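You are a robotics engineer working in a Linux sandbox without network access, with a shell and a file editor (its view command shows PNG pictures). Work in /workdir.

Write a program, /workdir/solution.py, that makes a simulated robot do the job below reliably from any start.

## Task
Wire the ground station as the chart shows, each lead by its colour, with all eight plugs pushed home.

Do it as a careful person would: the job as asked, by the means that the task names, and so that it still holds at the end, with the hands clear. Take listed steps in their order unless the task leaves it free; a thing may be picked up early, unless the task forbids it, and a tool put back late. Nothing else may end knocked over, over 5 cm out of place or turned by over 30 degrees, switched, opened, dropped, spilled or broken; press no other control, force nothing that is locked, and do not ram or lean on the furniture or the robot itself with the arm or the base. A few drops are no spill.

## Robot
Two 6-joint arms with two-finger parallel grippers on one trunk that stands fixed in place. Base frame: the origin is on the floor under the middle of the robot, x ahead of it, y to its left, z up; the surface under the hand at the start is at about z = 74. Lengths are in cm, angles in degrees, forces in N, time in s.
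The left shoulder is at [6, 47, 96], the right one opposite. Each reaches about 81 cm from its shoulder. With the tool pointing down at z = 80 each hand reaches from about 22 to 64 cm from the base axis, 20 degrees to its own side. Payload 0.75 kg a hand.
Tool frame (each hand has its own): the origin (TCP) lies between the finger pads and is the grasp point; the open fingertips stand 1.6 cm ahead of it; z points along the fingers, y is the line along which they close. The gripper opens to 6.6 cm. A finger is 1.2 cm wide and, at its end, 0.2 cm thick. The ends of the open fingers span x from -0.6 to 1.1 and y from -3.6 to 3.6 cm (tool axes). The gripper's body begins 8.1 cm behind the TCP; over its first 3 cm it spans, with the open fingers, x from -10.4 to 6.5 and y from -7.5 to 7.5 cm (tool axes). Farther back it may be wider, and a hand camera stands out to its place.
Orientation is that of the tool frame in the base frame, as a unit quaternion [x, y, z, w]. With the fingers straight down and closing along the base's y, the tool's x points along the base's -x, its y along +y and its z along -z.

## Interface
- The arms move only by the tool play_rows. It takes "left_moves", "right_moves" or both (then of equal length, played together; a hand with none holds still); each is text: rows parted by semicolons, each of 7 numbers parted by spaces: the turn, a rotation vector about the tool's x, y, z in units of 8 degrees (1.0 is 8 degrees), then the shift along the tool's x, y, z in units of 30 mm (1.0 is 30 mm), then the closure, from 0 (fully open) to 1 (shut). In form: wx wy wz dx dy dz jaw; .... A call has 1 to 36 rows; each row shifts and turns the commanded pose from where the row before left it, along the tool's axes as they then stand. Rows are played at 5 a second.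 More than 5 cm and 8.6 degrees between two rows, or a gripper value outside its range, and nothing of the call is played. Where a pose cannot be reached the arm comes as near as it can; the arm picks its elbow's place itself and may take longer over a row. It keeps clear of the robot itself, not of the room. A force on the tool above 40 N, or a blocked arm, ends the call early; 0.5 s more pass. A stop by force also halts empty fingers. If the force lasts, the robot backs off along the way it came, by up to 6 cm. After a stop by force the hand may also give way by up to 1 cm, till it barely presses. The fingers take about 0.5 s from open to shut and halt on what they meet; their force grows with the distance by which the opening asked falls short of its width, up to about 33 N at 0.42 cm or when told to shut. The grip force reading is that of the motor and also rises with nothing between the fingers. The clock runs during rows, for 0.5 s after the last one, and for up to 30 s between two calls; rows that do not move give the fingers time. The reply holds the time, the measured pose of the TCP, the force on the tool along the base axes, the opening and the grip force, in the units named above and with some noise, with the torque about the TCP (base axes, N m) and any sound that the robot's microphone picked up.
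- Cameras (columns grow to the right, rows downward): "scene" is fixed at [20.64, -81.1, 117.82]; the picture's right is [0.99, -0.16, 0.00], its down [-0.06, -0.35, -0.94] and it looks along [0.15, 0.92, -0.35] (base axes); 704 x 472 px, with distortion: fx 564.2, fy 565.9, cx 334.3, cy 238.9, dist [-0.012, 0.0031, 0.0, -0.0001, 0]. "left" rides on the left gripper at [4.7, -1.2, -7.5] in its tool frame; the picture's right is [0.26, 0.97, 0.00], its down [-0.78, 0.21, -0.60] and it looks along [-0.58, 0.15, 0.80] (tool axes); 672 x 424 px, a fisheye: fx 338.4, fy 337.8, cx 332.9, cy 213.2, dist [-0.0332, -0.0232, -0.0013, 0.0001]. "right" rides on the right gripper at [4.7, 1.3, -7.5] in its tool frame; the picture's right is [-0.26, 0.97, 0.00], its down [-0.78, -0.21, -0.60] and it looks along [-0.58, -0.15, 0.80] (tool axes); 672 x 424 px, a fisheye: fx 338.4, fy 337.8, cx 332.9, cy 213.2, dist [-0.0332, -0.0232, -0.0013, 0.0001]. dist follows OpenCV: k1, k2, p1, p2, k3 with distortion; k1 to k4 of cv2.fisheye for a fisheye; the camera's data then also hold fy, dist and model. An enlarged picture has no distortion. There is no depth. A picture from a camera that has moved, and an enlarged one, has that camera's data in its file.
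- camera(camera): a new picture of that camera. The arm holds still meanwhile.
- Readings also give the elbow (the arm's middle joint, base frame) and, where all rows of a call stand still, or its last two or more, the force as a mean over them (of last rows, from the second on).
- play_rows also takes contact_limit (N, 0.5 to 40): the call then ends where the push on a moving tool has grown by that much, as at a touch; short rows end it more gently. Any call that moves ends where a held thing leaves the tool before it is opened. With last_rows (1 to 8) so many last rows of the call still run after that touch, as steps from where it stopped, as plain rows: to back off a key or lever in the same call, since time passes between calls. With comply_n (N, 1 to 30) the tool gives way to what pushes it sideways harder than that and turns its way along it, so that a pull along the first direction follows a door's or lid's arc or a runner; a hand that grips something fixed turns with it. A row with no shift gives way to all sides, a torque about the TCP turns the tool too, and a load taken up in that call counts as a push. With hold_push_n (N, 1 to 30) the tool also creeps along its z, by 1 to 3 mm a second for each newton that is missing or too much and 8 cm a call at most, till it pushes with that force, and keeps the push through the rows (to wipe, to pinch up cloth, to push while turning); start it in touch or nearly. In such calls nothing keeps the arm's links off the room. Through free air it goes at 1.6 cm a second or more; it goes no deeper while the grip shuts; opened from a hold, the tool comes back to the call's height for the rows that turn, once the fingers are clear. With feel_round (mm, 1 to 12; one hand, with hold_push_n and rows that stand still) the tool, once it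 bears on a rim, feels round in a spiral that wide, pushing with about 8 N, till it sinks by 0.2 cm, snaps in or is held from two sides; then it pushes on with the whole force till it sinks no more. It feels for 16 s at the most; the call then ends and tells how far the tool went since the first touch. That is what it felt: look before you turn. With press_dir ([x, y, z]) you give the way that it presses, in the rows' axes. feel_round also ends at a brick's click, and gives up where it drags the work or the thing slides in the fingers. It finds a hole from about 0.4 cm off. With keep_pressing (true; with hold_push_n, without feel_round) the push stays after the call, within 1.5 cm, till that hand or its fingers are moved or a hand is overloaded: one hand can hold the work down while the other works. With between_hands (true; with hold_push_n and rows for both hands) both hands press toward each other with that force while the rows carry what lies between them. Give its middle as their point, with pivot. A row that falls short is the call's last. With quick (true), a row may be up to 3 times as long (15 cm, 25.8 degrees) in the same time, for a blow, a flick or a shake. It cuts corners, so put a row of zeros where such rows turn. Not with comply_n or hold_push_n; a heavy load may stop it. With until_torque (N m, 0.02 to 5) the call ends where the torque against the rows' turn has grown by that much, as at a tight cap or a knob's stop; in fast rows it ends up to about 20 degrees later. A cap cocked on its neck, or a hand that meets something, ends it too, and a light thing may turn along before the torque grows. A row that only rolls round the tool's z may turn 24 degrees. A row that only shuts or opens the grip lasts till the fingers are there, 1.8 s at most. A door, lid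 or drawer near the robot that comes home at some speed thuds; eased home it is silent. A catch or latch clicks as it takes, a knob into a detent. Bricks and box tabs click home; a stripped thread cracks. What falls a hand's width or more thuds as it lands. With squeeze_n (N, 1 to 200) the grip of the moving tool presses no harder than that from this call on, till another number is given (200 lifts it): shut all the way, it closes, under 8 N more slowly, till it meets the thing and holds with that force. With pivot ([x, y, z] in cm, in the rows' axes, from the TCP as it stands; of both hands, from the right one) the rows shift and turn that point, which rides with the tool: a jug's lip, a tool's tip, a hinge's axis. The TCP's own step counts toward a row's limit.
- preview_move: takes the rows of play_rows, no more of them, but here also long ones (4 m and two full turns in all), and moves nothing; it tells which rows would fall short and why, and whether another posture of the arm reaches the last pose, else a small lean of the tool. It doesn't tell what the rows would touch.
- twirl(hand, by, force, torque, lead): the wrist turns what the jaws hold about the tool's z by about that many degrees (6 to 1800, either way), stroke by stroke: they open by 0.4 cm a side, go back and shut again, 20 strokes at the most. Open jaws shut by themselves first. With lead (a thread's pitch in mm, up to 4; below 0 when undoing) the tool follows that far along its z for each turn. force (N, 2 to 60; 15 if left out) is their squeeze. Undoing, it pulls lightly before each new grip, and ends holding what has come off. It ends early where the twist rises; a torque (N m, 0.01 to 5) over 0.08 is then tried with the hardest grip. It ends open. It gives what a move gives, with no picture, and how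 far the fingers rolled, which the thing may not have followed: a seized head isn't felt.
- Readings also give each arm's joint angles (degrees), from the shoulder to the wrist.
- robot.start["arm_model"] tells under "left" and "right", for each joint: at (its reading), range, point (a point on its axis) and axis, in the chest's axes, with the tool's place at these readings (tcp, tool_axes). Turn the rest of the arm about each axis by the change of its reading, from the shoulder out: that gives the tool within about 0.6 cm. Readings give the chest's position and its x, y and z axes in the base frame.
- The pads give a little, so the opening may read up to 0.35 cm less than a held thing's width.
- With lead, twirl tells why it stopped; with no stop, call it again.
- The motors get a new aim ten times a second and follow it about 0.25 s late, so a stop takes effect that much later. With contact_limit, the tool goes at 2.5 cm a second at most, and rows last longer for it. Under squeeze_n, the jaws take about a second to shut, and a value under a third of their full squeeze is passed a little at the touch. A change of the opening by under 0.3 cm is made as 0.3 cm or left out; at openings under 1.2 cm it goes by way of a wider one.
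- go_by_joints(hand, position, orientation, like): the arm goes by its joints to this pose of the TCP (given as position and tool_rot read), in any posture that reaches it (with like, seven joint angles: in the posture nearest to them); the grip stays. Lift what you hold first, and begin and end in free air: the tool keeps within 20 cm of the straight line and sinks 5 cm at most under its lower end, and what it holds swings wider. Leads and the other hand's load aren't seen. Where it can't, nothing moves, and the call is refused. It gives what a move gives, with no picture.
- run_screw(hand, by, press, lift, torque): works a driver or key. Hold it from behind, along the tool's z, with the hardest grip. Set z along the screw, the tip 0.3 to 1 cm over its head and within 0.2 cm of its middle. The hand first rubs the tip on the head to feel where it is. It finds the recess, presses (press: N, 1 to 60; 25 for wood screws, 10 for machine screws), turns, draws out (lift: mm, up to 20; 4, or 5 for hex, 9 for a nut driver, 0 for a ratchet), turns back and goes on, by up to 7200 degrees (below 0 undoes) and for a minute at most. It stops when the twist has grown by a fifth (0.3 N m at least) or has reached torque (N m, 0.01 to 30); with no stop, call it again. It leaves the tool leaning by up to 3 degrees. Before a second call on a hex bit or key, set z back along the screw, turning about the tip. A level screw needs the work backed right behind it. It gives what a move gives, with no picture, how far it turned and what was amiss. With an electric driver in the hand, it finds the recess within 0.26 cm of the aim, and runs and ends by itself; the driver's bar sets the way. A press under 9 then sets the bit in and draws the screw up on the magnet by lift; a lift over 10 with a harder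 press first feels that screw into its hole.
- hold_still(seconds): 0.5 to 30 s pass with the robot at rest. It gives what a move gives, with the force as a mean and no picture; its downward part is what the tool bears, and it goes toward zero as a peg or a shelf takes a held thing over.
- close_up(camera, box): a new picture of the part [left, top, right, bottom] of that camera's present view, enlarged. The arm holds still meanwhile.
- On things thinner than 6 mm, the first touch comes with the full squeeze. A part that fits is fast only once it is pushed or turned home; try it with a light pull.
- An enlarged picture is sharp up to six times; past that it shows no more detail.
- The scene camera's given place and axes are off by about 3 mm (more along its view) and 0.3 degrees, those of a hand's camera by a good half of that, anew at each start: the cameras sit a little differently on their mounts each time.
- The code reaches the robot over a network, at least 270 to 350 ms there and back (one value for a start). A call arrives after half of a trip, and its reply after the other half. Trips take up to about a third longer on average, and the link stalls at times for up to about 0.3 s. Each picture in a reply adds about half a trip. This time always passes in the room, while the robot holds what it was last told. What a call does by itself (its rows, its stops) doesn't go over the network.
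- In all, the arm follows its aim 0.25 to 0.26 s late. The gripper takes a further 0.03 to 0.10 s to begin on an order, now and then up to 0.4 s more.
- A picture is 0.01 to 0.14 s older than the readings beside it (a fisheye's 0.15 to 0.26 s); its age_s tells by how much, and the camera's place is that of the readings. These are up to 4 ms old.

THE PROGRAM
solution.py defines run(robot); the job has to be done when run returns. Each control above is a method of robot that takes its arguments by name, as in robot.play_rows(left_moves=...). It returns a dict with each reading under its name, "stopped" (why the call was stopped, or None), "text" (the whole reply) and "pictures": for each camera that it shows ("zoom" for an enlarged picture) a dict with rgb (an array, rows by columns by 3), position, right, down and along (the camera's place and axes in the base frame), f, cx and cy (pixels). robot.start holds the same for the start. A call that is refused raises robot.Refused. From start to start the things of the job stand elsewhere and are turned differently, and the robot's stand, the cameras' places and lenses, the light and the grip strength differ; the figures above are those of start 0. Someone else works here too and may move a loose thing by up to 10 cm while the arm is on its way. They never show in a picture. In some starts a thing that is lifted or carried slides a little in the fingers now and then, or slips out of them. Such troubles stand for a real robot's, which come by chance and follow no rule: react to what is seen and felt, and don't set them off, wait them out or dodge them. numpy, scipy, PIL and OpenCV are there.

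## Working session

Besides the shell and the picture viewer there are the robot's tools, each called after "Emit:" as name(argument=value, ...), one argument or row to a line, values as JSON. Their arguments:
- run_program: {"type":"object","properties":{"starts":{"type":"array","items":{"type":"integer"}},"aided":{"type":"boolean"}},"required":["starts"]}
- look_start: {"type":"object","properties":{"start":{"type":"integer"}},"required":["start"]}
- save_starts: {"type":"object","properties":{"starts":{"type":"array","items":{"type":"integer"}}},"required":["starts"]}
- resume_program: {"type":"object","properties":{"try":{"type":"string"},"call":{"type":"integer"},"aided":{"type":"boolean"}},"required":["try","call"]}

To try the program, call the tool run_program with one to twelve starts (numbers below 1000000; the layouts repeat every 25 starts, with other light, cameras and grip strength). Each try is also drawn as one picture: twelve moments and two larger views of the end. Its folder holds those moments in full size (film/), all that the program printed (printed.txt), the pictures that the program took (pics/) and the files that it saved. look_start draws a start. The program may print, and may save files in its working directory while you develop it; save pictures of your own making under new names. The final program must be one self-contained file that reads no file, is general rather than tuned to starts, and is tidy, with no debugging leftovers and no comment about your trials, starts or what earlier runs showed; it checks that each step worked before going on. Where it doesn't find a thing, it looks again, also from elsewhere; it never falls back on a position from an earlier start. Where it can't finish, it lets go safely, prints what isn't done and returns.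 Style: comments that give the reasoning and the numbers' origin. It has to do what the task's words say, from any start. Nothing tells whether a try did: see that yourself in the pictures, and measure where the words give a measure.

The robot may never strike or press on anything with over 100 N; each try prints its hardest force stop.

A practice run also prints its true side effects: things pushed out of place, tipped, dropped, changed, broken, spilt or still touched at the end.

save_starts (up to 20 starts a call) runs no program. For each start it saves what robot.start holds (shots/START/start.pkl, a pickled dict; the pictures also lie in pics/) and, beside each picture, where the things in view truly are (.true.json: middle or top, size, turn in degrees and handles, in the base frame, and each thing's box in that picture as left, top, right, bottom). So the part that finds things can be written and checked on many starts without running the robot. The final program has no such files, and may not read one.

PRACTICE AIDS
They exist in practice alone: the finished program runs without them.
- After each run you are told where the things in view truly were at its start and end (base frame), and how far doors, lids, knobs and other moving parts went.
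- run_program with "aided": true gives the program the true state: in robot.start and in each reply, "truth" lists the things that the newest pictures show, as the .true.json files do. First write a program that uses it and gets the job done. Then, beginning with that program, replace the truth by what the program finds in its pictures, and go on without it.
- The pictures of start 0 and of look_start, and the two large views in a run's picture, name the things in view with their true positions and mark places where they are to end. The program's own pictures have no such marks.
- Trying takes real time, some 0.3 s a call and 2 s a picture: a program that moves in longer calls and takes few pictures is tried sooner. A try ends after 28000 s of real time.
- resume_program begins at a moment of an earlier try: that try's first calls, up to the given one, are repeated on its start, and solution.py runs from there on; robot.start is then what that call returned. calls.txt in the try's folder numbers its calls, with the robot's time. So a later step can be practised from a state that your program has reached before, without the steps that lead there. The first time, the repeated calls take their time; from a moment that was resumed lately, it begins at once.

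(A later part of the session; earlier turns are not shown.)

```bash
cd /workdir; cat dev/part2.py
```

```text
# ---------------------------------------------------------------- the job
WIRING = {"black": ("POWER OUT A", "MONITOR DC IN"), "red": ("POWER OUT B", "RECEIVER DC IN"),
          "yellow": ("RECEIVER AV OUT", "RECORDER AV IN"), "white": ("MONITOR AV IN", "RECORDER AV OUT")}
COLOUR_OF = {socket: colour for colour, sockets in WIRING.items() for socket in sockets}
CORD_LENGTH = 36.0
SURE = 0.68
HOME_GAP = 0.18
Grip = namedtuple("Grip", "tilt along cost")
PLUGGING_GRIPS = [Grip(25, -0.1, 0), Grip(15, -0.55, 0.5), Grip(35, -0.1, 1)]
GRIPS = PLUGGING_GRIPS + [Grip(0, 0.3, 2), Grip(-25, 0.6, 4)]
MAP_LOW, MAP_HIGH = (-30, -44), (4, 44)
PLACES = grid(np.arange(-26, -1, 2), np.arange(-40, 41, 2), [BODY_WIDE])
Plug = namedtuple("Plug", "colour pose score")
Step = namedtuple("Step", "cost plug arm grip socket spot")


def shifted(pose, x=0.0, y=0.0, z=0.0):
    return frame(pose[:3, :3], pose[:3, 3] + [x, y, z])


def backed(pose, distance):
    return pose @ frame(shift=[0, 0, -distance])


def pointing(tilt):
    return turned("y", 180 - tilt)


@cache
def hand_on_plug(grip):
    """The tool's pose in the frame of a lying plug, with the fingertips on the table beside its body."""
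    return frame(pointing(grip.tilt), [grip.along, 0, -BODY_WIDE - (FINGER[:2] @ pointing(grip.tilt).T)[:, 2].min()])


def in_socket(socket, gap=0.0, roll=0.0):
    """A plug's pose on a socket's axis, with this gap between its body and the face."""
    return frame(turned("x", roll), socket_centre(socket) - [BODY_LONG + gap, 0, 0])


def plug_cloud(colour, pose):
    return [place(pose, cloud[::3]) for cloud in plug_parts(colour).values()]


@cache
def gripper_cloud(opening):
    finger = np.vstack([np.linspace(a, b, 8) for a, b in combinations(FINGER, 2)]) + [0, opening / 2, 0]
    return np.vstack([finger, finger * [1, -1, 1], grid(np.linspace(-10.4, 6.5, 10), np.linspace(-7.5, 7.5, 9), [-8.1])])


def cord_between(a, b):
    """Where a cord will run, seen from above: it is stiff enough to leave both plugs straight backward."""
    t = np.linspace(0, 1, 41)[:, None]
    for bulge in range(28, 0, -3):
        p, q, r, s = (place(end, [-BODY_LONG - BOOT - back, 0, 0])[:2] for end, back in ((a, 0), (a, bulge), (b, bulge), (b, 0)))
        points = (1 - t) ** 3 * p + 3 * (1 - t) ** 2 * t * q + 3 * (1 - t) * t ** 2 * r + t ** 3 * s
        if np.linalg.norm(np.diff(points, axis=0), axis=1).sum() < CORD_LENGTH:
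            break
    return points


def nearness(points, pose, none, full):
    return ramp(np.linalg.norm(points - pose[:2, 3], axis=1).min(), none, full)


def in_sight(view, camera, places):
    """At which of these places a plug would be wholly in view, and near enough to be made out."""
    local = place(inverse(camera), places[:, None] + grid([-2.5, 0, 2], [-1.5, 1.5], [0]))
    return view.shows(local).all(1) & (np.linalg.norm(local[:, 0], axis=1) < min(44, 2 * camera[2, 3]))


class Job:
    def __init__(self, robot):
        self.robot = robot
        station = self.find_station()
        self.arms = [Arm(robot, side, station) for side in ("right", "left")]
        self.working, self.held = None, None
        self.loose, self.seated = [], {}
        self.hints, self.duds, self.failures = [], [], Counter()
        self.clutter = np.zeros(np.round(np.subtract(MAP_HIGH, MAP_LOW) / TableMap.CELL).astype(int), np.float32)
        poses = [frame(pointing(0), at) for at in grid([-24, -19, -14, -10], np.arange(-30, 31, 6), [24])]
        self.lookouts = [(arm, pose, in_sight(arm.lens, pose @ arm.mount, PLACES))
                         for arm in self.arms for pose in poses if arm.spare_reach(pose) > 0 and arm.wrist_bend(pose) > 10]

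    # ------------------------------------------------------------ looking
    def find_station(self):
        picture = self.robot.start["pictures"]["scene"]
        view, camera = View(picture), pose_of_camera(picture)
        prior = inverse(camera) @ search_station(view, camera)
        station = camera @ fit_station(view, prior, spread(2, 2, 0.4, 0.4, 0.4, 0.4), inverse(prior)[:3, 3]).pose
        return frame(turned("z", heading(station)), [*station[:2, 3], TABLE_Z])

    def park(self, arm):
        arm.move(arm.base @ frame(pointing(0), [30, 36 * arm.sign, TABLE_Z + 26]), step=2.8)

    def use(self, arm):
        if arm is not self.working:
            self.park(self.arms[self.arms[0] is arm])
            self.working = arm

    def free_sockets(self, colour):
        return [socket for socket in WIRING[colour] if socket not in self.seated]

    def orient(self, arm, blockers=()):
        """Take a whole picture and put the arm's readings right by the station in it."""
        seated = [body for socket, pose in self.seated.items() for body in plug_cloud(COLOUR_OF[socket], pose)]
        view = arm.look([*seated, *blockers])
        fit = fit_station(view, inverse(arm.camera), arm.pose_doubt, arm.pose[:3, 3])
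        rings, board = matched(fit, "ring"), matched(fit, "board")
        surprise = fit.step @ np.linalg.solve(arm.pose_doubt, fit.step)
        good = rings[0] >= 12 and rings[1] > 0.6 and board[0] >= 12 and surprise < 25
        note("orient", "ok" if good else "BAD", np.round([*rings, *board], 2), fit.step, round(surprise, 1), "sd", np.sqrt(np.diag(fit.doubt)))
        if good:
            arm.learn(fit)
        return view

    def spot_plugs(self, arm):
        """Bring the list of loose plugs up to date with what the hand sees of the table."""
        view = self.orient(arm)
        table = TableMap(view, arm.camera, MAP_LOW, MAP_HIGH)
        self.clutter[table.seen] = 1 - likeness(table.rgb, "green")[table.seen]
        plugs = []
        for colour in filter(self.free_sockets, WIRING):
            known = [plug for plug in self.loose if plug.colour == colour]
            found = [Plug(colour, pose, score + 0.2 * any(plug.score > SURE and apart(plug.pose, pose) < 1.5 for plug in known)
                          - 0.15 * sum(apart(dud, pose) < 1.5 for dud in self.duds)) for score, pose in table.plugs(colour)]
            # One that this view doesn't show is still where it was, unless a better one has turned up.
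            unseen = [plug._replace(score=min(plug.score, SURE + 0.01)) for plug in known
                      if not in_sight(view, arm.camera, plug.pose[None, :3, 3])[0]]
            kept = []
            for plug in sorted(found + unseen, key=lambda plug: -plug.score):
                if plug.score > 0.45 and all(apart(plug.pose, other.pose) > 2 for other in kept):
                    kept.append(plug)
            plugs += kept[:len(self.free_sockets(colour))]
        self.loose = sorted(plugs, key=lambda plug: plug.pose[1, 3])
        note("loose", " ".join(f"{p.colour}({p.pose[0, 3]:.0f},{p.pose[1, 3]:.0f},{heading(p.pose):.0f}:{p.score:.2f})" for p in self.loose))

    def search(self, views):
        """Look over the table till no plug is missing, each time from where most is to be gained."""
        chance = 0.1 + np.exp(-0.5 * ((PLACES[:, 0] + 8) / 5) ** 2) * (np.abs(PLACES[:, 1]) < 31)
        for hint in self.hints:
            chance += 15 * np.exp(-0.5 * (np.linalg.norm(PLACES - hint[:3, 3], axis=1) / 3) ** 2)
        for _ in range(views):
            if sum(plug.score > SURE for plug in self.loose) + len(self.seated) == len(SOCKETS):
                self.hints = []
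                break
            arm, pose, covered = max(self.lookouts, key=lambda at: chance[at[2]].sum() * (1.3 if at[0] is self.working else 1))
            chance[covered] *= 0.1
            self.use(arm)
            arm.move(pose, step=2.8, opening=6.6)
            self.spot_plugs(arm)

    def fit_plug(self, view, colour, prior, doubt, starts=np.zeros((1, 6)), reaches=(0.3, 0.2, 0.15, 0.1, 0.07, 0.05, 0.04)):
        """The best of the fits from several beginnings."""
        fits = [(fit_outline(view, prior, plug_outline(colour), doubt, reaches, start=start, margin=None), fit_outline.last) for start in starts]
        fit, last = max(fits, key=lambda fit: matched(fit[0])[0] - 2 * fit[0].step @ np.linalg.solve(doubt, fit[0].step))
        SHOW(view, last)
        note("plug", list(fit.shares.values()), fit.step)
        return fit

    def gap_at(self, arm, socket):
        """How far the plug stands off this socket's face; None where no plug shows there."""
        colour, pose = COLOUR_OF[socket], self.seated[socket]
        view = arm.look(close_on=np.vstack(plug_cloud(colour, pose)[:2]))
        starts = np.eye(6)[0] * np.array([[0], [-0.35], [-0.7]])
        fit = self.fit_plug(view, colour, inverse(arm.camera) @ pose, spread(0.5, 0.05, 0.05, 5, 2, 2), starts)
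        note("gap", socket, round(-fit.step[0], 2), round(matched(fit, "body", "boot")[1], 2))
        return -fit.step[0] if matched(fit, "body", "boot")[1] > 0.3 else None

    # ------------------------------------------------------------ planning
    def clearance(self, points):
        """How far these points stay from the station and the plugs in it."""
        boxes = [([BOARD_X[0], BOARD_Y[0], -9], [BOARD_X[1], BOARD_Y[1], BOARD_Z]), ([4, BOARD_Y[0], 0], [30, BOARD_Y[1], 11])]
        boxes += [([0, low, 0], [BOX_DEPTH, high, top]) for _, low, high, top in BOXES]
        boxes += [(socket_centre(socket) - [4.5, 0.8, 0.8], socket_centre(socket) + 0.8) for socket in self.seated]
        low, high = np.array(boxes).transpose(1, 0, 2)[:, :, None]
        points = points[(points[:, 0] > -6) & (points[:, 2] < 13)]
        return np.linalg.norm(points - np.clip(points, low, high), axis=-1).min(initial=1.0)

    def posture_cost(self, arm, *tools):
        if min(arm.spare_reach(tool) for tool in tools) < 0:
            return np.inf
        bend = min(arm.wrist_bend(tool) for tool in tools)
        return 4 * ramp(bend, 16, 6) + (40 if bend < 5 else 0)

    def grip_cost(self, arm, pose, grip):
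        """What speaks against taking or leaving a lying plug so; infinite where it can't be done."""
        tool = pose @ hand_on_plug(grip)
        cost = grip.cost + self.posture_cost(arm, tool, backed(tool, 7))
        if cost < np.inf:
            clearance = self.clearance(np.vstack([place(backed(tool, back), gripper_cloud(3.0)) for back in (0, 2, 4)]))
            cost += 6 * ramp(clearance, 0.8, 0.1) + (30 if clearance < 0.1 else 0)
        return cost

    def roll_for(self, arm, socket, tool_on_plug):
        """The plugs are round where it counts, so a hand reaches farther by rolling one toward its own shoulder.
        Gives the least roll that will do, and what speaks against it."""
        for roll in -arm.sign * np.arange(0, 26, 2.5):
            cost = self.posture_cost(arm, *(in_socket(socket, gap, roll) @ tool_on_plug for gap in (0, 4)))
            if cost < np.inf:
                break
        return roll, cost + abs(roll) / 8

    def other_end(self, plug):
        ends = [other.pose for other in self.loose if other.colour == plug.colour and other is not plug]
        return next(iter(ends + [self.seated[socket] for socket in WIRING[plug.colour] if socket in self.seated]), None)

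    def burial(self, plug, pose):
        """What speaks against bringing a plug to this pose: its cord covers loose plugs or drags the other end."""
        end = self.other_end(plug)
        cord = cord_between(pose, shifted(pose, -25) if end is None else end)
        others = [other.pose for other in self.loose if other is not plug]
        cost = sum(nearness(cord[:14], other, 4.5, 2) + 0.4 * nearness(cord[14:-10], other, 3, 1) for other in others)
        return cost * (10 if pose[2, 3] > 2 else 4) + (0 if end is None else 0.5 * max(0, apart(pose, end) - 26))

    @cache
    def socket_cost(self, arm, grip, socket):
        return self.roll_for(arm, socket, hand_on_plug(grip))[1]

    def direct_steps(self, plug, pose):
        """The ways to take a plug from this pose straight into a socket."""
        for arm, grip in product(self.arms, PLUGGING_GRIPS):
            sockets = [socket for socket in self.free_sockets(plug.colour) if self.socket_cost(arm, grip, socket) < np.inf]
            cost = self.grip_cost(arm, pose, grip) if sockets else np.inf
            for socket in sockets if cost < np.inf else ():
                yield Step(cost + self.socket_cost(arm, grip, socket) + 2 * self.failures[socket, arm, grip], plug, arm, grip, socket, None)

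    def spots(self, plug, arm, grip):
        """Places at which this arm could leave the plug, best first, each with what speaks against it."""
        clutter = cv2.blur(self.clutter, (45, 50))
        others = np.array([other.pose[:2, 3] for other in self.loose if other is not plug] + [[99, 99]])
        targets = np.array([SOCKETS[socket] for socket in self.free_sockets(plug.colour)])
        spots = []
        for x, y, yaw in grid(np.arange(-19, -7, 2), np.arange(-30, 28, 1.5), [0] if grip.tilt >= 0 else [-80, 80]):
            spot = lying(x, y, yaw)
            cost = 20 * clutter[tuple(((spot[:2, 3] - MAP_LOW) / TableMap.CELL).astype(int))] + 12 * nearness(others, spot, 6, 2)
            cost += self.posture_cost(arm, spot @ hand_on_plug(grip)) + 0.1 * np.abs(y - targets).min()
            if cost < np.inf and apart(spot, plug.pose) > 4:
                spots.append((cost, spot))
        return sorted(spots, key=lambda spot: spot[0])

    def relay_steps(self, plug):
        """Ways to lay a plug down elsewhere, from where it can go straight into a socket."""
        for arm in self.arms:
            cost, grip = min((self.grip_cost(arm, plug.pose, grip) + 2 * self.failures[plug.colour, arm, grip], grip) for grip in GRIPS)
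            count = 0
            for spot_cost, spot in self.spots(plug, arm, grip) if cost < np.inf else ():
                onward = min((step.cost for step in self.direct_steps(plug, spot)), default=np.inf)
                if onward < np.inf and count < 25:
                    count += 1
                    yield Step(cost + spot_cost + onward + self.burial(plug, spot) + self.grip_cost(arm, spot, grip), plug, arm, grip, None, spot)

    def choose(self):
        steps = []
        for plug in self.loose:
            ways, end = list(self.direct_steps(plug, plug.pose)), self.other_end(plug)
            doubt = 60 * (plug.score < SURE)
            for step in ways:
                cost = step.cost + doubt + self.burial(plug, in_socket(step.socket))
                if len(self.free_sockets(plug.colour)) == 1:
                    cost -= 2
                elif end is not None:
                    other = sum(SOCKETS[socket] for socket in WIRING[plug.colour]) - SOCKETS[step.socket]
                    cost += 3 * ((plug.pose[1, 3] - end[1, 3]) * (SOCKETS[step.socket] - other) < 0)
                steps.append(step._replace(cost=cost))
            if min((step.cost for step in ways), default=np.inf) > 8:
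                steps += [step._replace(cost=step.cost + doubt - 3) for step in self.relay_steps(plug)]
        steps.sort(key=lambda step: step.cost)
        note("steps", [(round(float(s.cost), 1), s.plug.colour, round(s.plug.pose[1, 3]), s.arm.side[0], s.grip.tilt, s.socket or s.spot[:2, 3].tolist()) for s in steps[:3]])
        return steps[0] if steps else None

    # ------------------------------------------------------------ handling
    def holding(self, arm):
        return self.held is not None and 1.1 < arm.opening < 1.5

    def grasp(self, arm, colour, pose, grip):
        """Close the fingers on a plug, lying or in a socket, that is within a few mm of this pose."""
        hand = hand_on_plug(grip) @ frame(shift=[0, -arm.middle, 0])
        arm.move(backed(pose @ hand, 3), step=1.2, opening=3.0)
        view = arm.look(close_on=np.vstack(plug_cloud(colour, pose)[:3]))
        fit = self.fit_plug(view, colour, inverse(arm.camera) @ pose, spread(0.4, 0.4, 0.15, 5, 3, 4), reaches=(0.5, 0.3, 0.2, 0.1, 0.06))
        seen = arm.camera @ fit.pose if matched(fit, "body", "boot")[1] > 0.35 else pose
        pose = frame(turned("z", heading(seen) - heading(pose)) @ pose[:3, :3], seen[:3, 3])
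        arm.move(backed(pose @ hand, 1), shifted(pose @ hand, z=-0.15), step=0.6, free=False)
        held = inverse(arm.pose) @ seen
        note("down", np.round(arm.force, 1), np.round((inverse(pose @ hand) @ arm.pose)[:3, 3], 2))
        arm.set_opening(0)
        note("width", arm.opening)
        # The pads leave the plug only its place in their plane, and its pitch.
        self.held = frame(pointing(grip.tilt).T @ turned("y", turn_between(inverse(hand), held)[1]), [held[0, 3], arm.middle, held[2, 3]])
        if not self.holding(arm):
            self.duds.append(pose)
            raise Failed("the fingers did not close on the plug alone")

    def pick(self, arm, plug, grip):
        self.use(arm)
        arm.move(backed(plug.pose @ hand_on_plug(grip), 7), step=2.5, opening=4.0)
        self.spot_plugs(arm)
        same = [other for other in self.loose if other.colour == plug.colour and apart(other.pose, plug.pose) < 2
                and abs(heading(inverse(other.pose) @ plug.pose)) < 25]
        if not same:
            self.hints.append(plug.pose)
            raise Failed("the plug is not where it was seen")
        # Its other end will be pulled about, too.
        self.hints = [other.pose for other in self.loose if other.colour == plug.colour and other is not same[0]]
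        self.loose = [other for other in self.loose if other.colour != plug.colour]
        self.grasp(arm, plug.colour, same[0].pose, grip)
        arm.move(shifted(arm.pose, z=1.5), shifted(arm.pose, x=min(0, -9 - plug.pose[0, 3]), z=6.5), step=1.2)

    def lay_down(self, arm, spot):
        tool = spot @ inverse(self.held)
        tool = shifted(tool, z=max(0, -place(tool, FINGER[:2])[:, 2].min()))
        arm.move(shifted(tool, z=6.5), step=1.5)
        arm.move(shifted(tool, z=1), shifted(tool, z=0.05), step=0.8, free=False)
        self.hints.append(spot)
        self.let_go(arm)
        self.withdraw(arm)

    def let_go(self, arm):
        self.held = None
        arm.set_opening(max(2.4, arm.opening))
        arm.move(backed(arm.pose, 3.5), step=1.0)

    def withdraw(self, arm):
        arm.move(shifted(backed(arm.pose, 3), x=-1, z=3), step=1.5)

    def sight(self, arm, socket):
        """From one enlarged picture, the plug's pose in the hand and the hand's place before the socket."""
        colour = COLOUR_OF[socket]
        if not self.holding(arm):
            raise Failed("the plug has left the fingers")
        prior = inverse(arm.mount) @ self.held
        view = arm.look(close_on=np.vstack([*plug_cloud(colour, arm.pose @ self.held)[:3], disc(0, RING) + socket_centre(socket)]))
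        # It may have slid or swivelled between the pads.
        fit = self.fit_plug(view, colour, prior, spread(0.4, 0.2, 0.4, 1, 6, 1.5), grid([0, -0.4, 0.4], [0], [0, -0.3, 0.3], [0], [0], [0]))
        if matched(fit, "body", "boot")[1] < 0.4:
            fit = self.fit_plug(view, colour, prior, spread(0.7, 0.2, 0.5, 1, 15, 1.5), grid([0, -0.7, 0.7], [0], [0, -0.5, 0.5], [0], [0, -15, 15], [0]))
        if matched(fit, "body", "boot")[1] > 0.3:
            self.held = arm.mount @ fit.pose
            arm.middle = self.held[1, 3]
        view.blockers += plug_cloud(colour, inverse(arm.mount) @ self.held)
        edges = socket_outline(socket, True)
        mouth = fit_outline(view, inverse(arm.camera), lambda _: edges, arm.pose_doubt, (0.3, 0.2, 0.12, 0.06, 0.06), arm.pose[:3, 3], margin=0.006)
        SHOW(view, fit_outline.last)
        surprise = mouth.step @ np.linalg.solve(arm.pose_doubt, mouth.step)
        good = matched(mouth)[0] >= 8 and matched(mouth)[1] > 0.6 and surprise < 40
        note("mouth", "ok" if good else "BAD", list(mouth.shares.values()), mouth.step, round(surprise, 1))
        if good:
            arm.learn(mouth)

    def tip(self, arm, socket):
        """The held plug's tip, from the middle of the socket's mouth."""
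        return place(arm.pose @ self.held, [BODY_LONG + PINS[COLOUR_OF[socket]].length, 0, 0]) - socket_centre(socket)

    def tool_at(self, socket, tip, roll, trim=(0, 0, 0)):
        """The tool's pose that puts the held plug's tip there."""
        pin = PINS[COLOUR_OF[socket]].length
        return shifted(nudged(in_socket(socket, pin, roll), [0, 0, 0, *trim], np.array([BODY_LONG + pin, 0, 0])), *tip) @ inverse(self.held)

    def enter(self, arm, socket, roll):
        """Creep up to the mouth; tells whether the tip came to it squarely."""
        for _ in range(8):
            tip = self.tip(arm, socket)
            note("creep", tip, np.round(arm.force, 1))
            if tip[0] > -0.12:
                return np.linalg.norm(tip[1:]) < 0.13
            arm.creep(np.array([0.2, *np.clip(-0.8 * tip[1:], -0.12, 0.12), 0, 0, 0]))
        return False

    def push(self, arm, socket, roll):
        """Push along the socket's axis, ever harder; tells whether the plug snapped home."""
        trim, home = np.zeros(3), False
        for force in range(2, 31, 2):
            tip = self.tip(arm, socket)
            arm.press(self.tool_at(socket, tip if tip[0] > 0.3 else [max(tip[0], 0.1), 0, 0], roll, trim), force)
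            tip, turn = self.tip(arm, socket), turn_between(in_socket(socket, 0, roll), arm.pose @ self.held)
            trim = np.clip(trim - 0.5 * turn, -1.5, 1.5)
            note("push", force, tip, np.round(arm.force, 1), np.round(turn, 1))
            home = "snap" in arm.reply["text"]
            on_rim = force >= 6 and tip[0] < 0.2
            if home or on_rim or np.abs(tip[1:]).max() > 0.4 or np.linalg.norm(arm.force) > 35:
                break
        arm.press(arm.pose, 0)
        return home

    def pull_out(self, arm, socket):
        for force in range(0, -25, -3):
            if self.tip(arm, socket)[0] > 0.25:
                arm.press(arm.pose, force)
        arm.move(shifted(arm.pose, x=-2.5), step=0.5)

    def insert(self, arm, socket):
        roll = self.roll_for(arm, socket, inverse(self.held))[0]
        arm.move(self.tool_at(socket, [-5, 0, 3], roll), self.tool_at(socket, [-3.5, 0, 0], roll), self.tool_at(socket, [-2, 0, 0], roll), step=1.5)
        self.orient(arm, plug_cloud(COLOUR_OF[socket], arm.pose @ self.held))
        self.sight(arm, socket)
        for _ in range(4):
            arm.move(self.tool_at(socket, [-2.3, 0, 0], roll), self.tool_at(socket, [-0.8, 0, 0], roll), step=0.4)
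            self.sight(arm, socket)
            turn = turn_between(in_socket(socket, 0, roll), arm.pose @ self.held)
            if np.abs(turn[1:]).max() > 1.5 or not self.enter(arm, socket, roll):
                note("AGAIN", turn)
                continue
            if self.push(arm, socket, roll):
                self.seated[socket] = in_socket(socket, 0, roll)
                self.let_go(arm)
                self.gap_at(arm, socket)
                return self.withdraw(arm)
            note("RETRY")
            self.pull_out(arm, socket)
        raise Failed("the plug does not go in")

    def recover(self, step):
        """Leave whatever is in the hand on the table, and get the hand clear."""
        arm = step.arm
        for attempt in range(4):
            try:
                if self.holding(arm) and attempt < 2:
                    if step.socket and self.tip(arm, step.socket)[0] > -1:
                        self.pull_out(arm, step.socket)
                    arm.move(shifted(arm.pose, x=min(0, -8 - arm.pose[0, 3])), step=0.8)
                    spots = self.spots(step.plug, arm, step.grip)
                    self.lay_down(arm, min(spots, key=lambda spot: spot[0] + 0.3 * apart(spot[1], arm.pose))[1])
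                elif arm.pose[2, 3] < 12:
                    self.hints.append(shifted(arm.pose, z=BODY_WIDE - arm.pose[2, 3]))
                    self.let_go(arm)
                    self.withdraw(arm)
                return
            except Failed as reason:
                note("FAILED AGAIN", reason)

    def run(self):
        for _ in range(24):
            self.search(5)
            if len(self.seated) == len(SOCKETS):
                break
            step = self.choose()
            if step is None:
                note("NO STEP")
                break
            note("=====", step.plug.colour, step.arm.side, step.grip.tilt, step.socket or step.spot[:2, 3])
            try:
                self.pick(step.arm, step.plug, step.grip)
                if step.socket:
                    self.insert(step.arm, step.socket)
                else:
                    self.lay_down(step.arm, step.spot)
            except Failed as reason:
                note("FAILED", reason)
                self.failures[step.socket or step.plug.colour, step.arm, step.grip] += 1
                self.recover(step)
            step.arm.unwind()
        for arm in self.arms:
            self.park(arm)
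        note("END", len(self.seated))


def run(robot):
    Job(robot).run()
```

Emit:
run_program(
  starts=[0,9,1,6],
)

```text
start 0: the program ran to its end; ended at 599 s after 316 calls; force stops 3, the hardest at 96 N; side effects: none; picture: runs/015_start0/film.png
truly, at the start (base frame, cm): power lead middle [30.9, -4.9, 74.3]; power plug middle [40.1, 2.8, 74.7], turned -68.0 degrees; power plug middle [42.8, -3.8, 74.7], turned -68.0 degrees; power lead middle [34.1, 20.7, 74.3]; power plug middle [45.6, 24.3, 74.7], turned -90.0 degrees; power plug middle [45.5, 17.1, 74.7], turned -90.0 degrees; video lead middle [34.8, -17.4, 74.3]; video plug middle [45.4, -11.1, 74.7], turned -76.0 degrees; video plug middle [47.1, -18.1, 74.7], turned -76.0 degrees; video lead middle [27.2, -22.3, 74.4]; video plug middle [39.5, -22.4, 74.7], turned -107.0 degrees; video plug middle [37.4, -29.3, 74.7], turned -107.0 degrees; propeller carton middle [42.0, 36.0, 74.9], turned -6.0 degrees; wiring chart middle [72.3, 5.7, 87.3], turned -84.0 degrees
truly, at the end (base frame, cm): power lead middle [38.1, 7.5, 76.2]; power plug middle [49.3, 11.6, 78.4], turned -90.0 degrees; power plug middle [49.3, 4.2, 78.4], turned -90.0 degrees; power lead middle [40.9, 4.1, 77.4]; power plug middle [49.3, -8.6, 78.5], turned -91.0 degrees; power plug middle [49.3, 16.4, 78.4], turned -89.0 degrees; video lead middle [39.2, -11.4, 76.1]; video plug middle [49.5, -0.6, 78.4], turned -90.0 degrees; video plug middle [49.5, -22.2, 78.4], turned -90.0 degrees; video lead middle [35.5, -25.4, 75.6]; video plug middle [40.3, -12.9, 74.9], turned -37.0 degrees; video plug middle [49.5, -27.0, 78.4], turned -90.0 degrees; propeller carton middle [42.0, 36.0, 74.9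], turned -6.0 degrees; brown pizza-style box right front ear middle [32.6, 46.4, 74.1], turned to -0.0 degrees (shut 90.0, open 0.0); brown pizza-style box right side middle [41.8, 46.4, 74.1], turned to 0.0 degrees (shut 90.0, open 0.0); brown pizza-style box wall top middle [30.0, 57.5, 74.1], turned to -0.0 degrees (shut 90.0, open 0.0)
truly, parts that move: brown pizza-style box right front ear turns from 90 (shut) to 0 (open) degrees: -0 at the start, -0 to -0 on the way, -0 at the end; brown pizza-style box right side turns from 90 (shut) to 0 (open) degrees: 0 at the start, 0 to 0 on the way, 0 at the end; brown pizza-style box wall top turns from 90 (shut) to 0 (open) degrees: -0 at the start, -0 to -0 on the way, -0 at the end; brown pizza-style box right back ear turns from 90 (shut) to 0 (open) degrees: 0 at the start, 0 to 0 on the way, 0 at the end

start 9: the program ran to its end; ended at 480 s after 265 calls; force stops 0; side effects: none; picture: runs/015_start9/film.png
truly, at the start (base frame, cm): power lead middle [28.8, -6.8, 74.3]; power plug middle [40.0, -2.5, 74.7], turned -86.0 degrees; power plug middle [40.5, -9.7, 74.7], turned -86.0 degrees; power lead middle [27.9, -4.0, 74.4]; power plug middle [38.8, 1.0, 74.7], turned -83.0 degrees; power plug middle [39.8, -6.1, 74.7], turned -83.0 degrees; video lead middle [28.6, -25.5, 74.3]; video plug middle [39.4, -20.2, 74.7], turned -76.0 degrees; video plug middle [40.9, -26.6, 74.7], turned -80.0 degrees; video lead middle [29.0, -38.1, 74.3]; video plug middle [40.5, -35.3, 74.7], turned -89.0 degrees; video plug middle [40.9, -40.6, 74.7], turned -90.0 degrees; propeller carton middle [42.0, 26.0, 74.9], turned -6.0 degrees
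truly, at the end (base frame, cm): power lead middle [38.1, -1.3, 76.3]; power plug middle [49.2, 1.6, 78.4], turned -90.0 degrees; power plug middle [49.3, -5.8, 78.4], turned -90.0 degrees; power lead middle [39.7, -6.2, 76.8]; power plug middle [49.3, 6.4, 78.4], turned -89.0 degrees; power plug middle [49.3, -18.6, 78.4], turned -90.0 degrees; video lead middle [39.2, -21.3, 76.4]; video plug middle [49.5, -10.6, 78.4], turned -90.0 degrees; video plug middle [49.5, -32.2, 78.4], turned -90.0 degrees; video lead middle [38.2, -30.6, 76.3]; video plug middle [49.5, -24.6, 78.4], turned -90.0 degrees; video plug middle [49.5, -37.0, 78.4], turned -90.0 degrees; brown pizza-style box right front ear middle [32.6, 36.4, 74.1], turned to -0.0 degrees (shut 90.0, open 0.0); brown pizza-style box right side middle [41.8, 36.4, 74.1], turned to 0.0 degrees (shut 90.0, open 0.0); brown pizza-style box wall top middle [30.0, 47.5, 74.1], turned to -0.0 degrees (shut 90.0, open 0.0); brown pizza-style box front wall middle [32.8, 47.5, 74.1], turned to -0.0 degrees (shut 90.0, open 0.0)
truly, parts that move: brown pizza-style box right front ear turns from 90 (shut) to 0 (open) degrees: -0 at the start, -0 to -0 on the way, -0 at the end; brown pizza-style box wall top turns from 90 (shut) to 0 (open) degrees: -0 at the start, -0 to -0 on the way, -0 at the end; brown pizza-style box inner wall turns from 90 (shut) to 0 (open) degrees: -0 at the start, -0 to -0 on the way, -0 at the end; brown pizza-style box front wall turns from 90 (shut) to 0 (open) degrees: -0 at the start, -0 to -0 on the way, -0 at the end; brown pizza-style box right side turns from 90 (shut) to 0 (open) degrees: 0 at the start, 0 to 0 on the way, 0 at the end; brown pizza-style box right back ear turns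 from 90 (shut) to 0 (open) degrees: 0 at the start, 0 to 0 on the way, 0 at the end; brown pizza-style box right lid wing turns from 90 (shut) to 0 (open) degrees: 0 at the start, 0 to 0 on the way, 0 at the end

start 1: the program ran to its end; ended at 612 s after 311 calls; force stops 1, the hardest at 40 N; side effects: none; picture: runs/015_start1/film.png
truly, at the start (base frame, cm): power lead middle [27.8, 9.8, 74.3]; power plug middle [39.7, 8.0, 74.7], turned -116.0 degrees; power plug middle [36.5, 1.6, 74.7], turned -116.0 degrees; power lead middle [26.9, 21.7, 74.3]; power plug middle [38.9, 22.3, 74.7], turned -105.0 degrees; power plug middle [37.1, 15.4, 74.7], turned -105.0 degrees; video lead middle [27.1, -4.3, 74.3]; video plug middle [39.3, -3.6, 74.7], turned -104.0 degrees; video plug middle [37.5, -10.6, 74.7], turned -104.0 degrees; video lead middle [29.2, -27.5, 74.3]; video plug middle [38.1, -19.1, 74.7], turned -64.0 degrees; video plug middle [41.3, -25.5, 74.7], turned -64.0 degrees; propeller carton middle [37.0, 41.0, 74.9], turned -6.0 degrees; wiring chart middle [66.6, 13.6, 87.3], turned -90.0 degrees
truly, at the end (base frame, cm): power lead middle [34.0, 12.5, 75.9]; power plug middle [44.2, 9.2, 78.3], turned -92.0 degrees; power plug middle [44.3, 16.6, 78.4], turned -90.0 degrees; power lead middle [30.7, 20.2, 75.6]; power plug middle [44.3, 21.4, 78.4], turned -90.0 degrees; power plug middle [34.3, 8.1, 74.9], turned -127.0 degrees; video lead middle [35.1, -2.9, 76.6]; video plug middle [41.5, 8.0, 74.8], turned -72.0 degrees; video plug middle [44.4, -17.2, 78.4], turned -90.0 degrees; video lead middle [34.9, -15.5, 76.4]; video plug middle [44.5, -22.0, 78.4], turned -90.0 degrees; video plug middle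 [44.5, -9.6, 78.4], turned -90.0 degrees; propeller carton middle [37.0, 41.0, 74.9], turned -6.0 degrees; brown pizza-style box right side middle [36.8, 51.4, 74.1], turned to 0.0 degrees (shut 90.0, open 0.0); brown pizza-style box right back ear middle [45.9, 51.5, 74.1], turned to 0.0 degrees (shut 90.0, open 0.0); brown pizza-style box middle [36.8, 62.5, 74.1], turned -90.0 degrees
truly, parts that move: brown pizza-style box right front ear turns from 90 (shut) to 0 (open) degrees: -0 at the start, -0 to -0 on the way, -0 at the end; brown pizza-style box right side turns from 90 (shut) to 0 (open) degrees: 0 at the start, 0 to 0 on the way, 0 at the end; brown pizza-style box right back ear turns from 90 (shut) to 0 (open) degrees: 0 at the start, 0 to 0 on the way, 0 at the end

start 6: the program ran to its end; ended at 594 s after 313 calls; force stops 0; side effects: none; picture: runs/015_start6/film.png
truly, at the start (base frame, cm): power lead middle [39.7, 15.1, 74.3]; power plug middle [50.7, 20.2, 74.7], turned -80.0 degrees; power plug middle [51.5, 13.1, 74.7], turned -83.0 degrees; power lead middle [30.9, 23.2, 74.3]; power plug middle [42.6, 20.7, 74.7], turned -119.0 degrees; power plug middle [39.0, 14.4, 74.8], turned -120.0 degrees; video lead middle [31.2, 8.1, 74.3]; video plug middle [43.5, 7.4, 74.7], turned -109.0 degrees; video plug middle [40.9, 0.7, 74.7], turned -111.0 degrees; video lead middle [29.9, -15.8, 74.3]; video plug middle [42.1, -16.5, 74.7], turned -110.0 degrees; video plug middle [39.6, -23.2, 74.7], turned -110.0 degrees; propeller carton middle [47.0, 41.0, 74.9], turned -6.0 degrees
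truly, at the end (base frame, cm): power lead middle [43.1, 12.5, 76.4]; power plug middle [54.3, 16.6, 78.4], turned -90.0 degrees; power plug middle [54.3, 9.2, 78.4], turned -90.0 degrees; power lead middle [46.9, 8.7, 78.0]; power plug middle [54.1, 21.4, 78.5], turned -89.0 degrees; power plug middle [54.3, -3.6, 78.4], turned -91.0 degrees; video lead middle [44.2, -6.3, 76.4]; video plug middle [54.5, 4.4, 78.4], turned -90.0 degrees; video plug middle [54.5, -17.2, 78.4], turned -90.0 degrees; video lead middle [43.2, -15.5, 76.2]; video plug middle [54.5, -9.6, 78.4], turned -90.0 degrees; video plug middle [54.5, -22.0, 78.4], turned -90.0 degrees; propeller carton middle [47.0, 41.0, 74.9], turned -6.0 degrees; brown pizza-style box right side middle [46.8, 51.4, 74.1], turned to 0.0 degrees (shut 90.0, open 0.0); brown pizza-style box inner wall middle [32.3, 62.5, 74.1], turned to -0.0 degrees (shut 90.0, open 0.0); brown pizza-style box wall top middle [35.0, 62.5, 74.1], turned to -0.0 degrees (shut 90.0, open 0.0)
truly, parts that move: brown pizza-style box right front ear turns from 90 (shut) to 0 (open) degrees: -0 at the start, -0 to -0 on the way, -0 at the end; brown pizza-style box right side turns from 90 (shut) to 0 (open) degrees: 0 at the start, 0 to 0 on the way, 0 at the end; brown pizza-style box inner wall turns from 90 (shut) to 0 (open) degrees: -0 at the start, -0 to -0 on the way, -0 at the end; brown pizza-style box right lid wing turns from 90 (shut) to 0 (open) degrees: 0 at the start, 0 to 0 on the way, 0 at the end; brown pizza-style box right back ear turns from 90 (shut) to 0 (open) degrees: 0 at the start, 0 to 0 on the way, 0 at the end; brown pizza-style box wall top turns from 90 (shut) to 0 (open) degrees: -0 at the start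, -0 to -0 on the way, -0 at the end
```

```bash
cd /workdir; for s in 0 1; do echo "--- $s"; grep -E "TEXT|=====|FAILED|RETRY|AGAIN|BAD|loose|steps|gap|END|NO STEP|Error" runs/015_start$s/log.txt | cut -c1-230; done
```

```text
--- 0
[3] loose white(-13,-24,-21:0.99) white(-11,-17,-21:1.00) yellow(-4,-13,12:0.88) yellow(-5,-6,12:0.89) red(-8,1,21:0.98) red(-10,8,24:0.97) black(-5,22,3:0.84) black(-5,29,3:0.82)
[3] steps [(0.0, 'red', 8, 'l', 25, 'POWER OUT B'), (0.5, 'red', 8, 'l', 15, 'POWER OUT B'), (1.0, 'red', 8, 'l', 35, 'POWER OUT B')]
[3] ===== red left 25 POWER OUT B
[6] loose white(-13,-24,-21:0.69) white(-11,-17,-21:0.69) yellow(-4,-13,12:0.69) yellow(-5,-6,9:0.97) red(-8,1,21:1.19) red(-11,8,24:1.19) black(-5,22,3:0.69) black(-5,29,3:0.69)
[30] TEXT heard: snap
[34] gap POWER OUT B -0.03 0.98
[37] loose white(-13,-24,-21:0.69) white(-11,-17,-30:0.89) yellow(-4,-13,12:0.96) yellow(-5,-6,12:0.99) red(-7,2,-24:0.95) black(-5,22,3:1.04) black(-5,29,0:1.01)
[37] steps [(-2.0, 'red', 2, 'l', 25, 'RECEIVER DC IN'), (-1.5, 'red', 2, 'l', 15, 'RECEIVER DC IN'), (-1.0, 'red', 2, 'l', 35, 'RECEIVER DC IN')]
[37] ===== red left 25 RECEIVER DC IN
[39] loose white(-13,-24,-21:0.69) white(-11,-17,-21:1.08) yellow(-4,-13,12:0.69) yellow(-5,-6,12:0.69) red(-7,2,-24:1.19) black(-5,22,-135:0.74) black(-5,29,0:0.69)
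[61] TEXT heard: snap
[65] gap RECEIVER DC IN 0.02 0.98
[66] steps [(0.0, 'yellow', -6, 'r', 25, 'RECEIVER AV OUT'), (0.8, 'yellow', -6, 'r', 15, 'RECEIVER AV OUT'), (1.7, 'white', -24, 'r', 15, 'RECORDER AV OUT')]
[66] ===== yellow right 25 RECEIVER AV OUT
[69] loose white(-13,-24,-21:0.69) white(-11,-17,-27:0.86) yellow(-4,-13,12:1.12) yellow(-5,-6,12:1.19) black(-5,22,-135:0.69) black(-5,29,0:0.69)
[90] TEXT heard: snap
[94] gap RECEIVER AV OUT -0.08 0.99
[97] loose yellow(-4,-12,-21:0.88) black(-5,22,3:1.01) black(-5,29,0:0.69)
[99] loose white(-13,-24,-18:1.00) white(-11,-17,-24:1.00) yellow(-3,-12,-18:1.09) black(-5,22,3:0.69) black(-5,29,0:0.69)
[99] steps [(1.9, 'white', -24, 'r', 15, 'RECORDER AV OUT'), (3.0, 'white', -24, 'r', 25, 'RECORDER AV OUT'), (4.8, 'black', 22, 'l', 25, 'POWER OUT A')]
[99] ===== white right 15 RECORDER AV OUT
[101] orient BAD [ 0.  0. 26.  1.] [-0.02  0.04 -0.03  0.02  0.03  0.06] 0.4 sd [0.09 0.06 0.08 0.11 0.22 0.13]
[101] loose white(-14,-24,-18:1.20) yellow(-3,-12,-18:0.69) black(-5,22,3:0.69) black(-5,29,0:0.69)
[125] TEXT heard: snap
[129] gap RECORDER AV OUT -0.06 0.99
[132] loose white(-9,-16,-6:1.00) yellow(-4,-12,-21:1.04) black(-5,22,3:1.07) black(-5,30,3:1.06)
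[132] steps [(3.8, 'white', -16, 'r', 25, 'MONITOR AV IN'), (4.3, 'white', -16, 'r', 15, 'MONITOR AV IN'), (4.8, 'black', 22, 'l', 25, 'POWER OUT A')]
[132] ===== white right 25 MONITOR AV IN
[134] loose white(-10,-16,-6:1.20) yellow(-4,-12,-21:0.69) black(-5,22,3:0.69) black(-5,30,3:0.69)
[156] TEXT heard: snap
[160] gap MONITOR AV IN -0.02 0.99
[161] steps [(4.8, 'black', 22, 'l', 25, 'POWER OUT A'), (5.9, 'black', 22, 'l', 15, 'POWER OUT A'), (6.9, 'black', 22, 'l', 35, 'POWER OUT A')]
[161] ===== black left 25 POWER OUT A
[164] loose yellow(-4,-12,-21:0.69) black(-5,22,0:1.16) black(-5,29,0:1.08)
[174] AGAIN [-0.21  1.98  0.3 ]
[189] TEXT heard: snap
[193] gap POWER OUT A -0.01 0.59
[196] loose yellow(-4,-12,-21:0.69) black(-5,30,3:0.78)
[196] steps [(-2.2, 'black', 30, 'l', 25, [-15.0, -1.5]), (-2.1, 'black', 30, 'l', 25, [-19.0, 4.5]), (-2.1, 'black', 30, 'l', 25, [-19.0, 6.0])]
[196] ===== black left 25 [-15.   -1.5]
[198] orient BAD [ 0.    0.   31.    0.91] [ 0.03 -0.01  0.04 -0.04 -0.03  0.04] 0.4 sd [0.06 0.07 0.06 0.15 0.25 0.18]
[198] loose yellow(-4,-12,-21:0.69) black(-5,29,0:1.15)
[210] orient BAD [ 0.    0.   27.    0.77] [-0.01 -0.03 -0.02 -0.02  0.04 -0.03] 0.2 sd [0.12 0.1  0.12 0.16 0.24 0.16]
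[210] loose yellow(-4,-12,-21:0.69) black(-16,2,-81:0.80)
[210] steps [(-1.5, 'black', 2, 'r', 15, 'MONITOR DC IN'), (2.8, 'black', 2, 'l', 35, 'MONITOR DC IN'), (34.0, 'yellow', -12, 'r', 25, 'RECORDER AV IN')]
[210] ===== black right 15 MONITOR DC IN
[213] orient BAD [ 1.    1.   16.    0.94] [ 0.06  0.04  0.01 -0.01 -0.06  0.03] 0.3 sd [0.11 0.12 0.1  0.25 0.27 0.17]
[213] loose yellow(-4,-12,-21:0.69) black(-16,2,-81:1.16)
[236] TEXT heard: snap
[240] gap MONITOR DC IN -0.03 0.54
[241] steps [(33.8, 'yellow', -12, 'r', 25, [-19.0, -9.0]), (33.9, 'yellow', -12, 'r', 25, [-17.0, -9.0]), (34.0, 'yellow', -12, 'r', 25, 'RECORDER AV IN')]
[241] ===== yellow right 25 [-19.  -9.]
[243] loose yellow(-3,-12,-24:1.19)
[247] FAILED the fingers did not close on the plug alone
[252] loose yellow(-3,-12,-27:0.73)
[252] steps [(34.0, 'yellow', -12, 'r', 25, 'RECORDER AV IN'), (34.2, 'yellow', -12, 'r', 15, [-9.0, -15.0]), (34.3, 'yellow', -12, 'r', 15, [-11.0, -13.5])]
[252] ===== yellow right 25 RECORDER AV IN
[254] loose yellow(-3,-12,-30:0.92)
[257] TEXT heard: pop | stopped in row 10 (right hand): the force on the tool passed its limit at 96 N (the readings are from after the stop); the commanded pose is now the measured one
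[257] FAILED stopped in row 10 (right hand): the force on the tool passed its limit at 96 N (the readings are from after the stop); the commanded pose is now the measured one
[262] loose yellow(-3,-12,-30:0.71)
[262] steps [(34.5, 'yellow', -12, 'r', 15, 'RECORDER AV IN'), (34.5, 'yellow', -12, 'r', 15, [-13.0, -16.5]), (34.5, 'yellow', -12, 'r', 15, [-11.0, -16.5])]
[262] ===== yellow right 15 RECORDER AV IN
[264] loose yellow(-3,-12,-30:0.99)
[267] TEXT stopped in row 7 (right hand): the force on the tool passed its limit at 43 N (the readings are from after the stop); the commanded pose is now the measured one
[267] FAILED stopped in row 7 (right hand): the force on the tool passed its limit at 43 N (the readings are from after the stop); the commanded pose is now the measured one
[272] loose yellow(-3,-12,-30:0.73)
[272] steps [(36.0, 'yellow', -12, 'r', 25, 'RECORDER AV IN'), (36.2, 'yellow', -12, 'r', 15, [-9.0, -15.0]), (36.3, 'yellow', -12, 'r', 15, [-11.0, -13.5])]
[272] ===== yellow right 25 RECORDER AV IN
[274] loose yellow(-3,-12,-30:0.96)
[277] TEXT stopped in row 7 (right hand): the force on the tool passed its limit at 41 N (the readings are from after the stop); the commanded pose is now the measured one
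[277] FAILED stopped in row 7 (right hand): the force on the tool passed its limit at 41 N (the readings are from after the stop); the commanded pose is now the measured one
[282] loose yellow(-3,-12,-30:0.74)
[282] steps [(36.5, 'yellow', -12, 'r', 15, 'RECORDER AV IN'), (36.5, 'yellow', -12, 'r', 15, [-15.0, -16.5]), (36.5, 'yellow', -12, 'r', 15, [-13.0, -16.5])]
[282] ===== yellow right 15 RECORDER AV IN
[284] loose yellow(-3,-12,-30:1.00)
[309] TEXT heard: snap
[313] gap RECORDER AV IN -0.08 0.98
[316] END 8
--- 1
[3] loose yellow(-8,-10,-15:0.86) yellow(-6,-3,-15:0.88) red(-9,2,-24:0.97) red(-6,8,-24:0.96) black(-8,16,-15:0.78) black(-7,23,-15:0.58)
[5] loose white(2,-31,120:0.48) yellow(-8,-10,-15:1.04) yellow(-6,-3,-15:0.99) red(-9,2,-27:1.18) red(-6,8,-24:1.12) black(-8,16,-12:0.99) black(-7,23,-12:0.89) white(-3,31,-9:0.47)
[8] loose white(-4,-25,24:0.98) white(-8,-19,24:0.99) yellow(-8,-10,-15:0.83) yellow(-6,-3,-15:0.69) red(-9,2,-27:0.69) red(-6,8,-24:0.69) black(-8,16,-12:0.69) black(-7,23,-12:0.69)
[8] steps [(0.5, 'black', 23, 'l', 15, 'POWER OUT A'), (3.0, 'red', 8, 'l', 25, 'RECEIVER DC IN'), (3.2, 'black', 23, 'l', 25, 'POWER OUT A')]
[8] ===== black left 15 POWER OUT A
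[11] loose white(-4,-25,24:0.69) white(-8,-19,24:0.69) yellow(-8,-10,-15:0.69) yellow(-6,-3,-15:0.69) red(-9,2,-27:0.69) red(-6,9,-30:0.99) black(-9,16,-15:1.18) black(-7,23,-15:1.19)
[36] TEXT heard: snap
[40] gap POWER OUT A 0.02 0.63
[43] loose white(-4,-25,24:0.69) yellow(-8,-10,-15:1.04) yellow(-6,-3,-15:0.98) red(-9,2,-27:1.17) red(-6,8,-24:1.10) black(-8,15,-9:0.79) white(-2,30,-9:0.46)
[45] loose white(-4,-25,24:0.69) yellow(-8,-10,-15:0.69) yellow(-6,-3,-15:0.69) red(-9,2,-27:0.69) red(-6,8,-24:1.13) black(-8,16,-9:1.06) white(-27,30,-177:0.62)
[48] loose white(-4,-25,24:1.08) white(-8,-19,24:0.99) yellow(-8,-10,-15:0.95) red(-9,2,-24:0.98) red(-6,8,-24:1.12) black(-8,15,-9:1.07)
[50] loose white(-26,-30,-180:0.57) white(-7,-19,24:1.19) yellow(-8,-10,-12:0.83) red(-9,2,-24:0.69) red(-6,8,-24:0.69) black(-8,15,-9:0.69)
[52] loose white(-26,-30,-180:0.57) white(-7,-19,24:0.69) yellow(-8,-10,-15:0.91) yellow(-7,-3,-12:0.72) red(-9,2,-24:1.12) red(-6,8,-15:0.86) black(-8,15,-9:0.69)
[52] steps [(3.0, 'red', 8, 'l', 25, 'RECEIVER DC IN'), (3.5, 'red', 8, 'l', 15, 'RECEIVER DC IN'), (3.6, 'white', -19, 'r', 15, 'RECORDER AV OUT')]
[52] ===== red left 25 RECEIVER DC IN
[55] loose white(-26,-30,-180:0.57) white(-7,-19,24:0.69) yellow(-8,-10,-24:0.86) yellow(-7,-3,-15:1.09) red(-9,2,-27:1.08) red(-6,8,-27:1.18) black(-8,15,-9:1.18)
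[65] AGAIN [ 0.16 -2.21 -0.25]
[67] AGAIN [-0.15 -1.57 -0.29]
[82] TEXT heard: snap
[86] gap RECEIVER DC IN 0.07 0.96
[89] loose white(-26,-30,-180:0.57) yellow(-8,-10,-15:1.00) yellow(-7,-3,-15:1.02) red(-9,2,-21:0.97) black(-8,15,-9:1.01) white(-27,30,-171:0.48)
[91] loose white(-26,-30,-180:0.57) yellow(-8,-10,-15:1.05) yellow(-6,-3,-15:0.99) red(-9,2,-24:1.18) black(-8,15,-9:0.97) white(-25,30,-171:0.48)
[94] loose white(-4,-25,24:0.99) white(-8,-19,27:1.00) yellow(-8,-10,-15:0.69) yellow(-6,-3,-15:0.69) red(-9,2,-21:0.84) black(-8,15,9:0.69)
[94] steps [(6.4, 'white', -19, 'r', 15, 'RECORDER AV OUT'), (6.5, 'yellow', -3, 'l', 25, 'RECEIVER AV OUT'), (7.0, 'white', -25, 'r', 15, 'RECORDER AV OUT')]
[94] ===== white right 15 RECORDER AV OUT
[96] loose white(-4,-25,24:1.15) white(-7,-19,27:1.20) yellow(-8,-10,-15:0.81) yellow(-6,-3,-15:0.69) red(-9,2,-21:0.69) black(-8,15,9:0.69)
[120] TEXT heard: snap
[124] gap RECORDER AV OUT -0.05 0.98
[127] loose white(-4,-25,27:1.00) yellow(-8,-10,-15:0.84) yellow(-6,-3,-15:0.89) red(-9,2,-21:1.09) black(-8,15,9:0.69)
[127] steps [(0.0, 'yellow', -10, 'r', 25, 'RECORDER AV IN'), (0.5, 'yellow', -10, 'r', 15, 'RECORDER AV IN'), (1.7, 'yellow', -10, 'r', 35, 'RECORDER AV IN')]
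[127] ===== yellow right 25 RECORDER AV IN
[129] loose white(-4,-25,27:0.69) yellow(-8,-10,-15:1.17) yellow(-6,-3,-12:1.13) red(-9,2,-21:0.69) black(-8,15,9:0.69)
[152] TEXT heard: snap
[156] gap RECORDER AV IN -0.08 0.98
[159] loose white(-4,-25,27:0.69) yellow(-6,-4,12:0.81) red(-9,2,-21:1.16) black(-8,15,-9:1.08)
[159] steps [(8.0, 'yellow', -4, 'l', 25, 'RECEIVER AV OUT'), (8.0, 'red', 2, 'l', 25, 'POWER OUT B'), (8.5, 'red', 2, 'l', 15, 'POWER OUT B')]
[159] ===== yellow left 25 RECEIVER AV OUT
[162] loose white(-4,-25,27:0.69) yellow(-6,-4,12:1.19) red(-9,2,-21:1.19) black(-8,15,-9:0.69)
[185] TEXT heard: snap
[189] gap RECEIVER AV OUT -0.01 0.98
[190] steps [(7.6, 'black', 15, 'l', 25, 'MONITOR DC IN'), (8.0, 'red', 2, 'l', 25, 'POWER OUT B'), (8.5, 'red', 2, 'l', 15, 'POWER OUT B')]
[190] ===== black left 25 MONITOR DC IN
[192] loose white(-4,-25,27:0.69) red(-9,2,-24:1.16) black(-8,16,-9:1.16)
[202] AGAIN [-0.13  3.33 -0.28]
[215] TEXT heard: snap
[219] gap MONITOR DC IN 0.02 0.57
[220] steps [(-2.0, 'red', 2, 'l', 25, 'POWER OUT B'), (-1.5, 'red', 2, 'l', 15, 'POWER OUT B'), (1.0, 'red', 2, 'l', 35, 'POWER OUT B')]
[220] ===== red left 25 POWER OUT B
[222] loose white(-4,-25,27:0.69) red(-9,2,-24:0.95)
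[226] TEXT heard: thud, thud
[228] TEXT heard: pop | stopped in row 13 (left hand): the force on the tool passed its limit at 40 N (the readings are from after the stop); the commanded pose is now the measured one
[228] FAILED stopped in row 13 (left hand): the force on the tool passed its limit at 40 N (the readings are from after the stop); the commanded pose is now the measured one
[232] TEXT heard: pop
[236] loose white(-4,-25,27:0.69) red(-8,14,39:0.96)
[236] steps [(1.0, 'red', 14, 'l', 15, 'POWER OUT B'), (2.2, 'red', 14, 'l', 35, 'POWER OUT B'), (2.4, 'red', 14, 'l', 25, 'POWER OUT B')]
[236] ===== red left 15 POWER OUT B
[238] loose white(-4,-25,27:0.69) red(-8,14,39:1.15)
[260] TEXT heard: snap
[264] gap POWER OUT B -0.04 0.98
[265] steps [(34.4, 'white', -25, 'r', 15, [-17.0, -13.5]), (34.5, 'white', -25, 'r', 15, 'MONITOR AV IN'), (34.5, 'white', -25, 'r', 15, [-9.0, -4.5])]
[265] ===== white right 15 [-17.  -13.5]
[268] orient BAD [ 0.   0.  12.   0.6] [-0.05 -0.01 -0.03 -0.02  0.07  0.03] 0.4 sd [0.07 0.07 0.06 0.17 0.24 0.19]
[268] loose white(-4,-25,27:1.20)
[280] loose white(-17,-13,69:0.99)
[280] steps [(-1.5, 'white', -13, 'r', 15, 'MONITOR AV IN'), (2.0, 'white', -13, 'r', 25, 'MONITOR AV IN'), (43.0, 'white', -13, 'r', 35, 'MONITOR AV IN')]
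[280] ===== white right 15 MONITOR AV IN
[282] orient BAD [ 3.    0.75 82.    0.94] [-0.12 -0.01 -0.04  0.01  0.21  0.03] 1.6 sd [0.12 0.07 0.08 0.13 0.25 0.16]
[282] loose white(-17,-13,66:1.18)
[304] TEXT heard: snap
[308] gap MONITOR AV IN -0.04 0.98
[311] END 8
```

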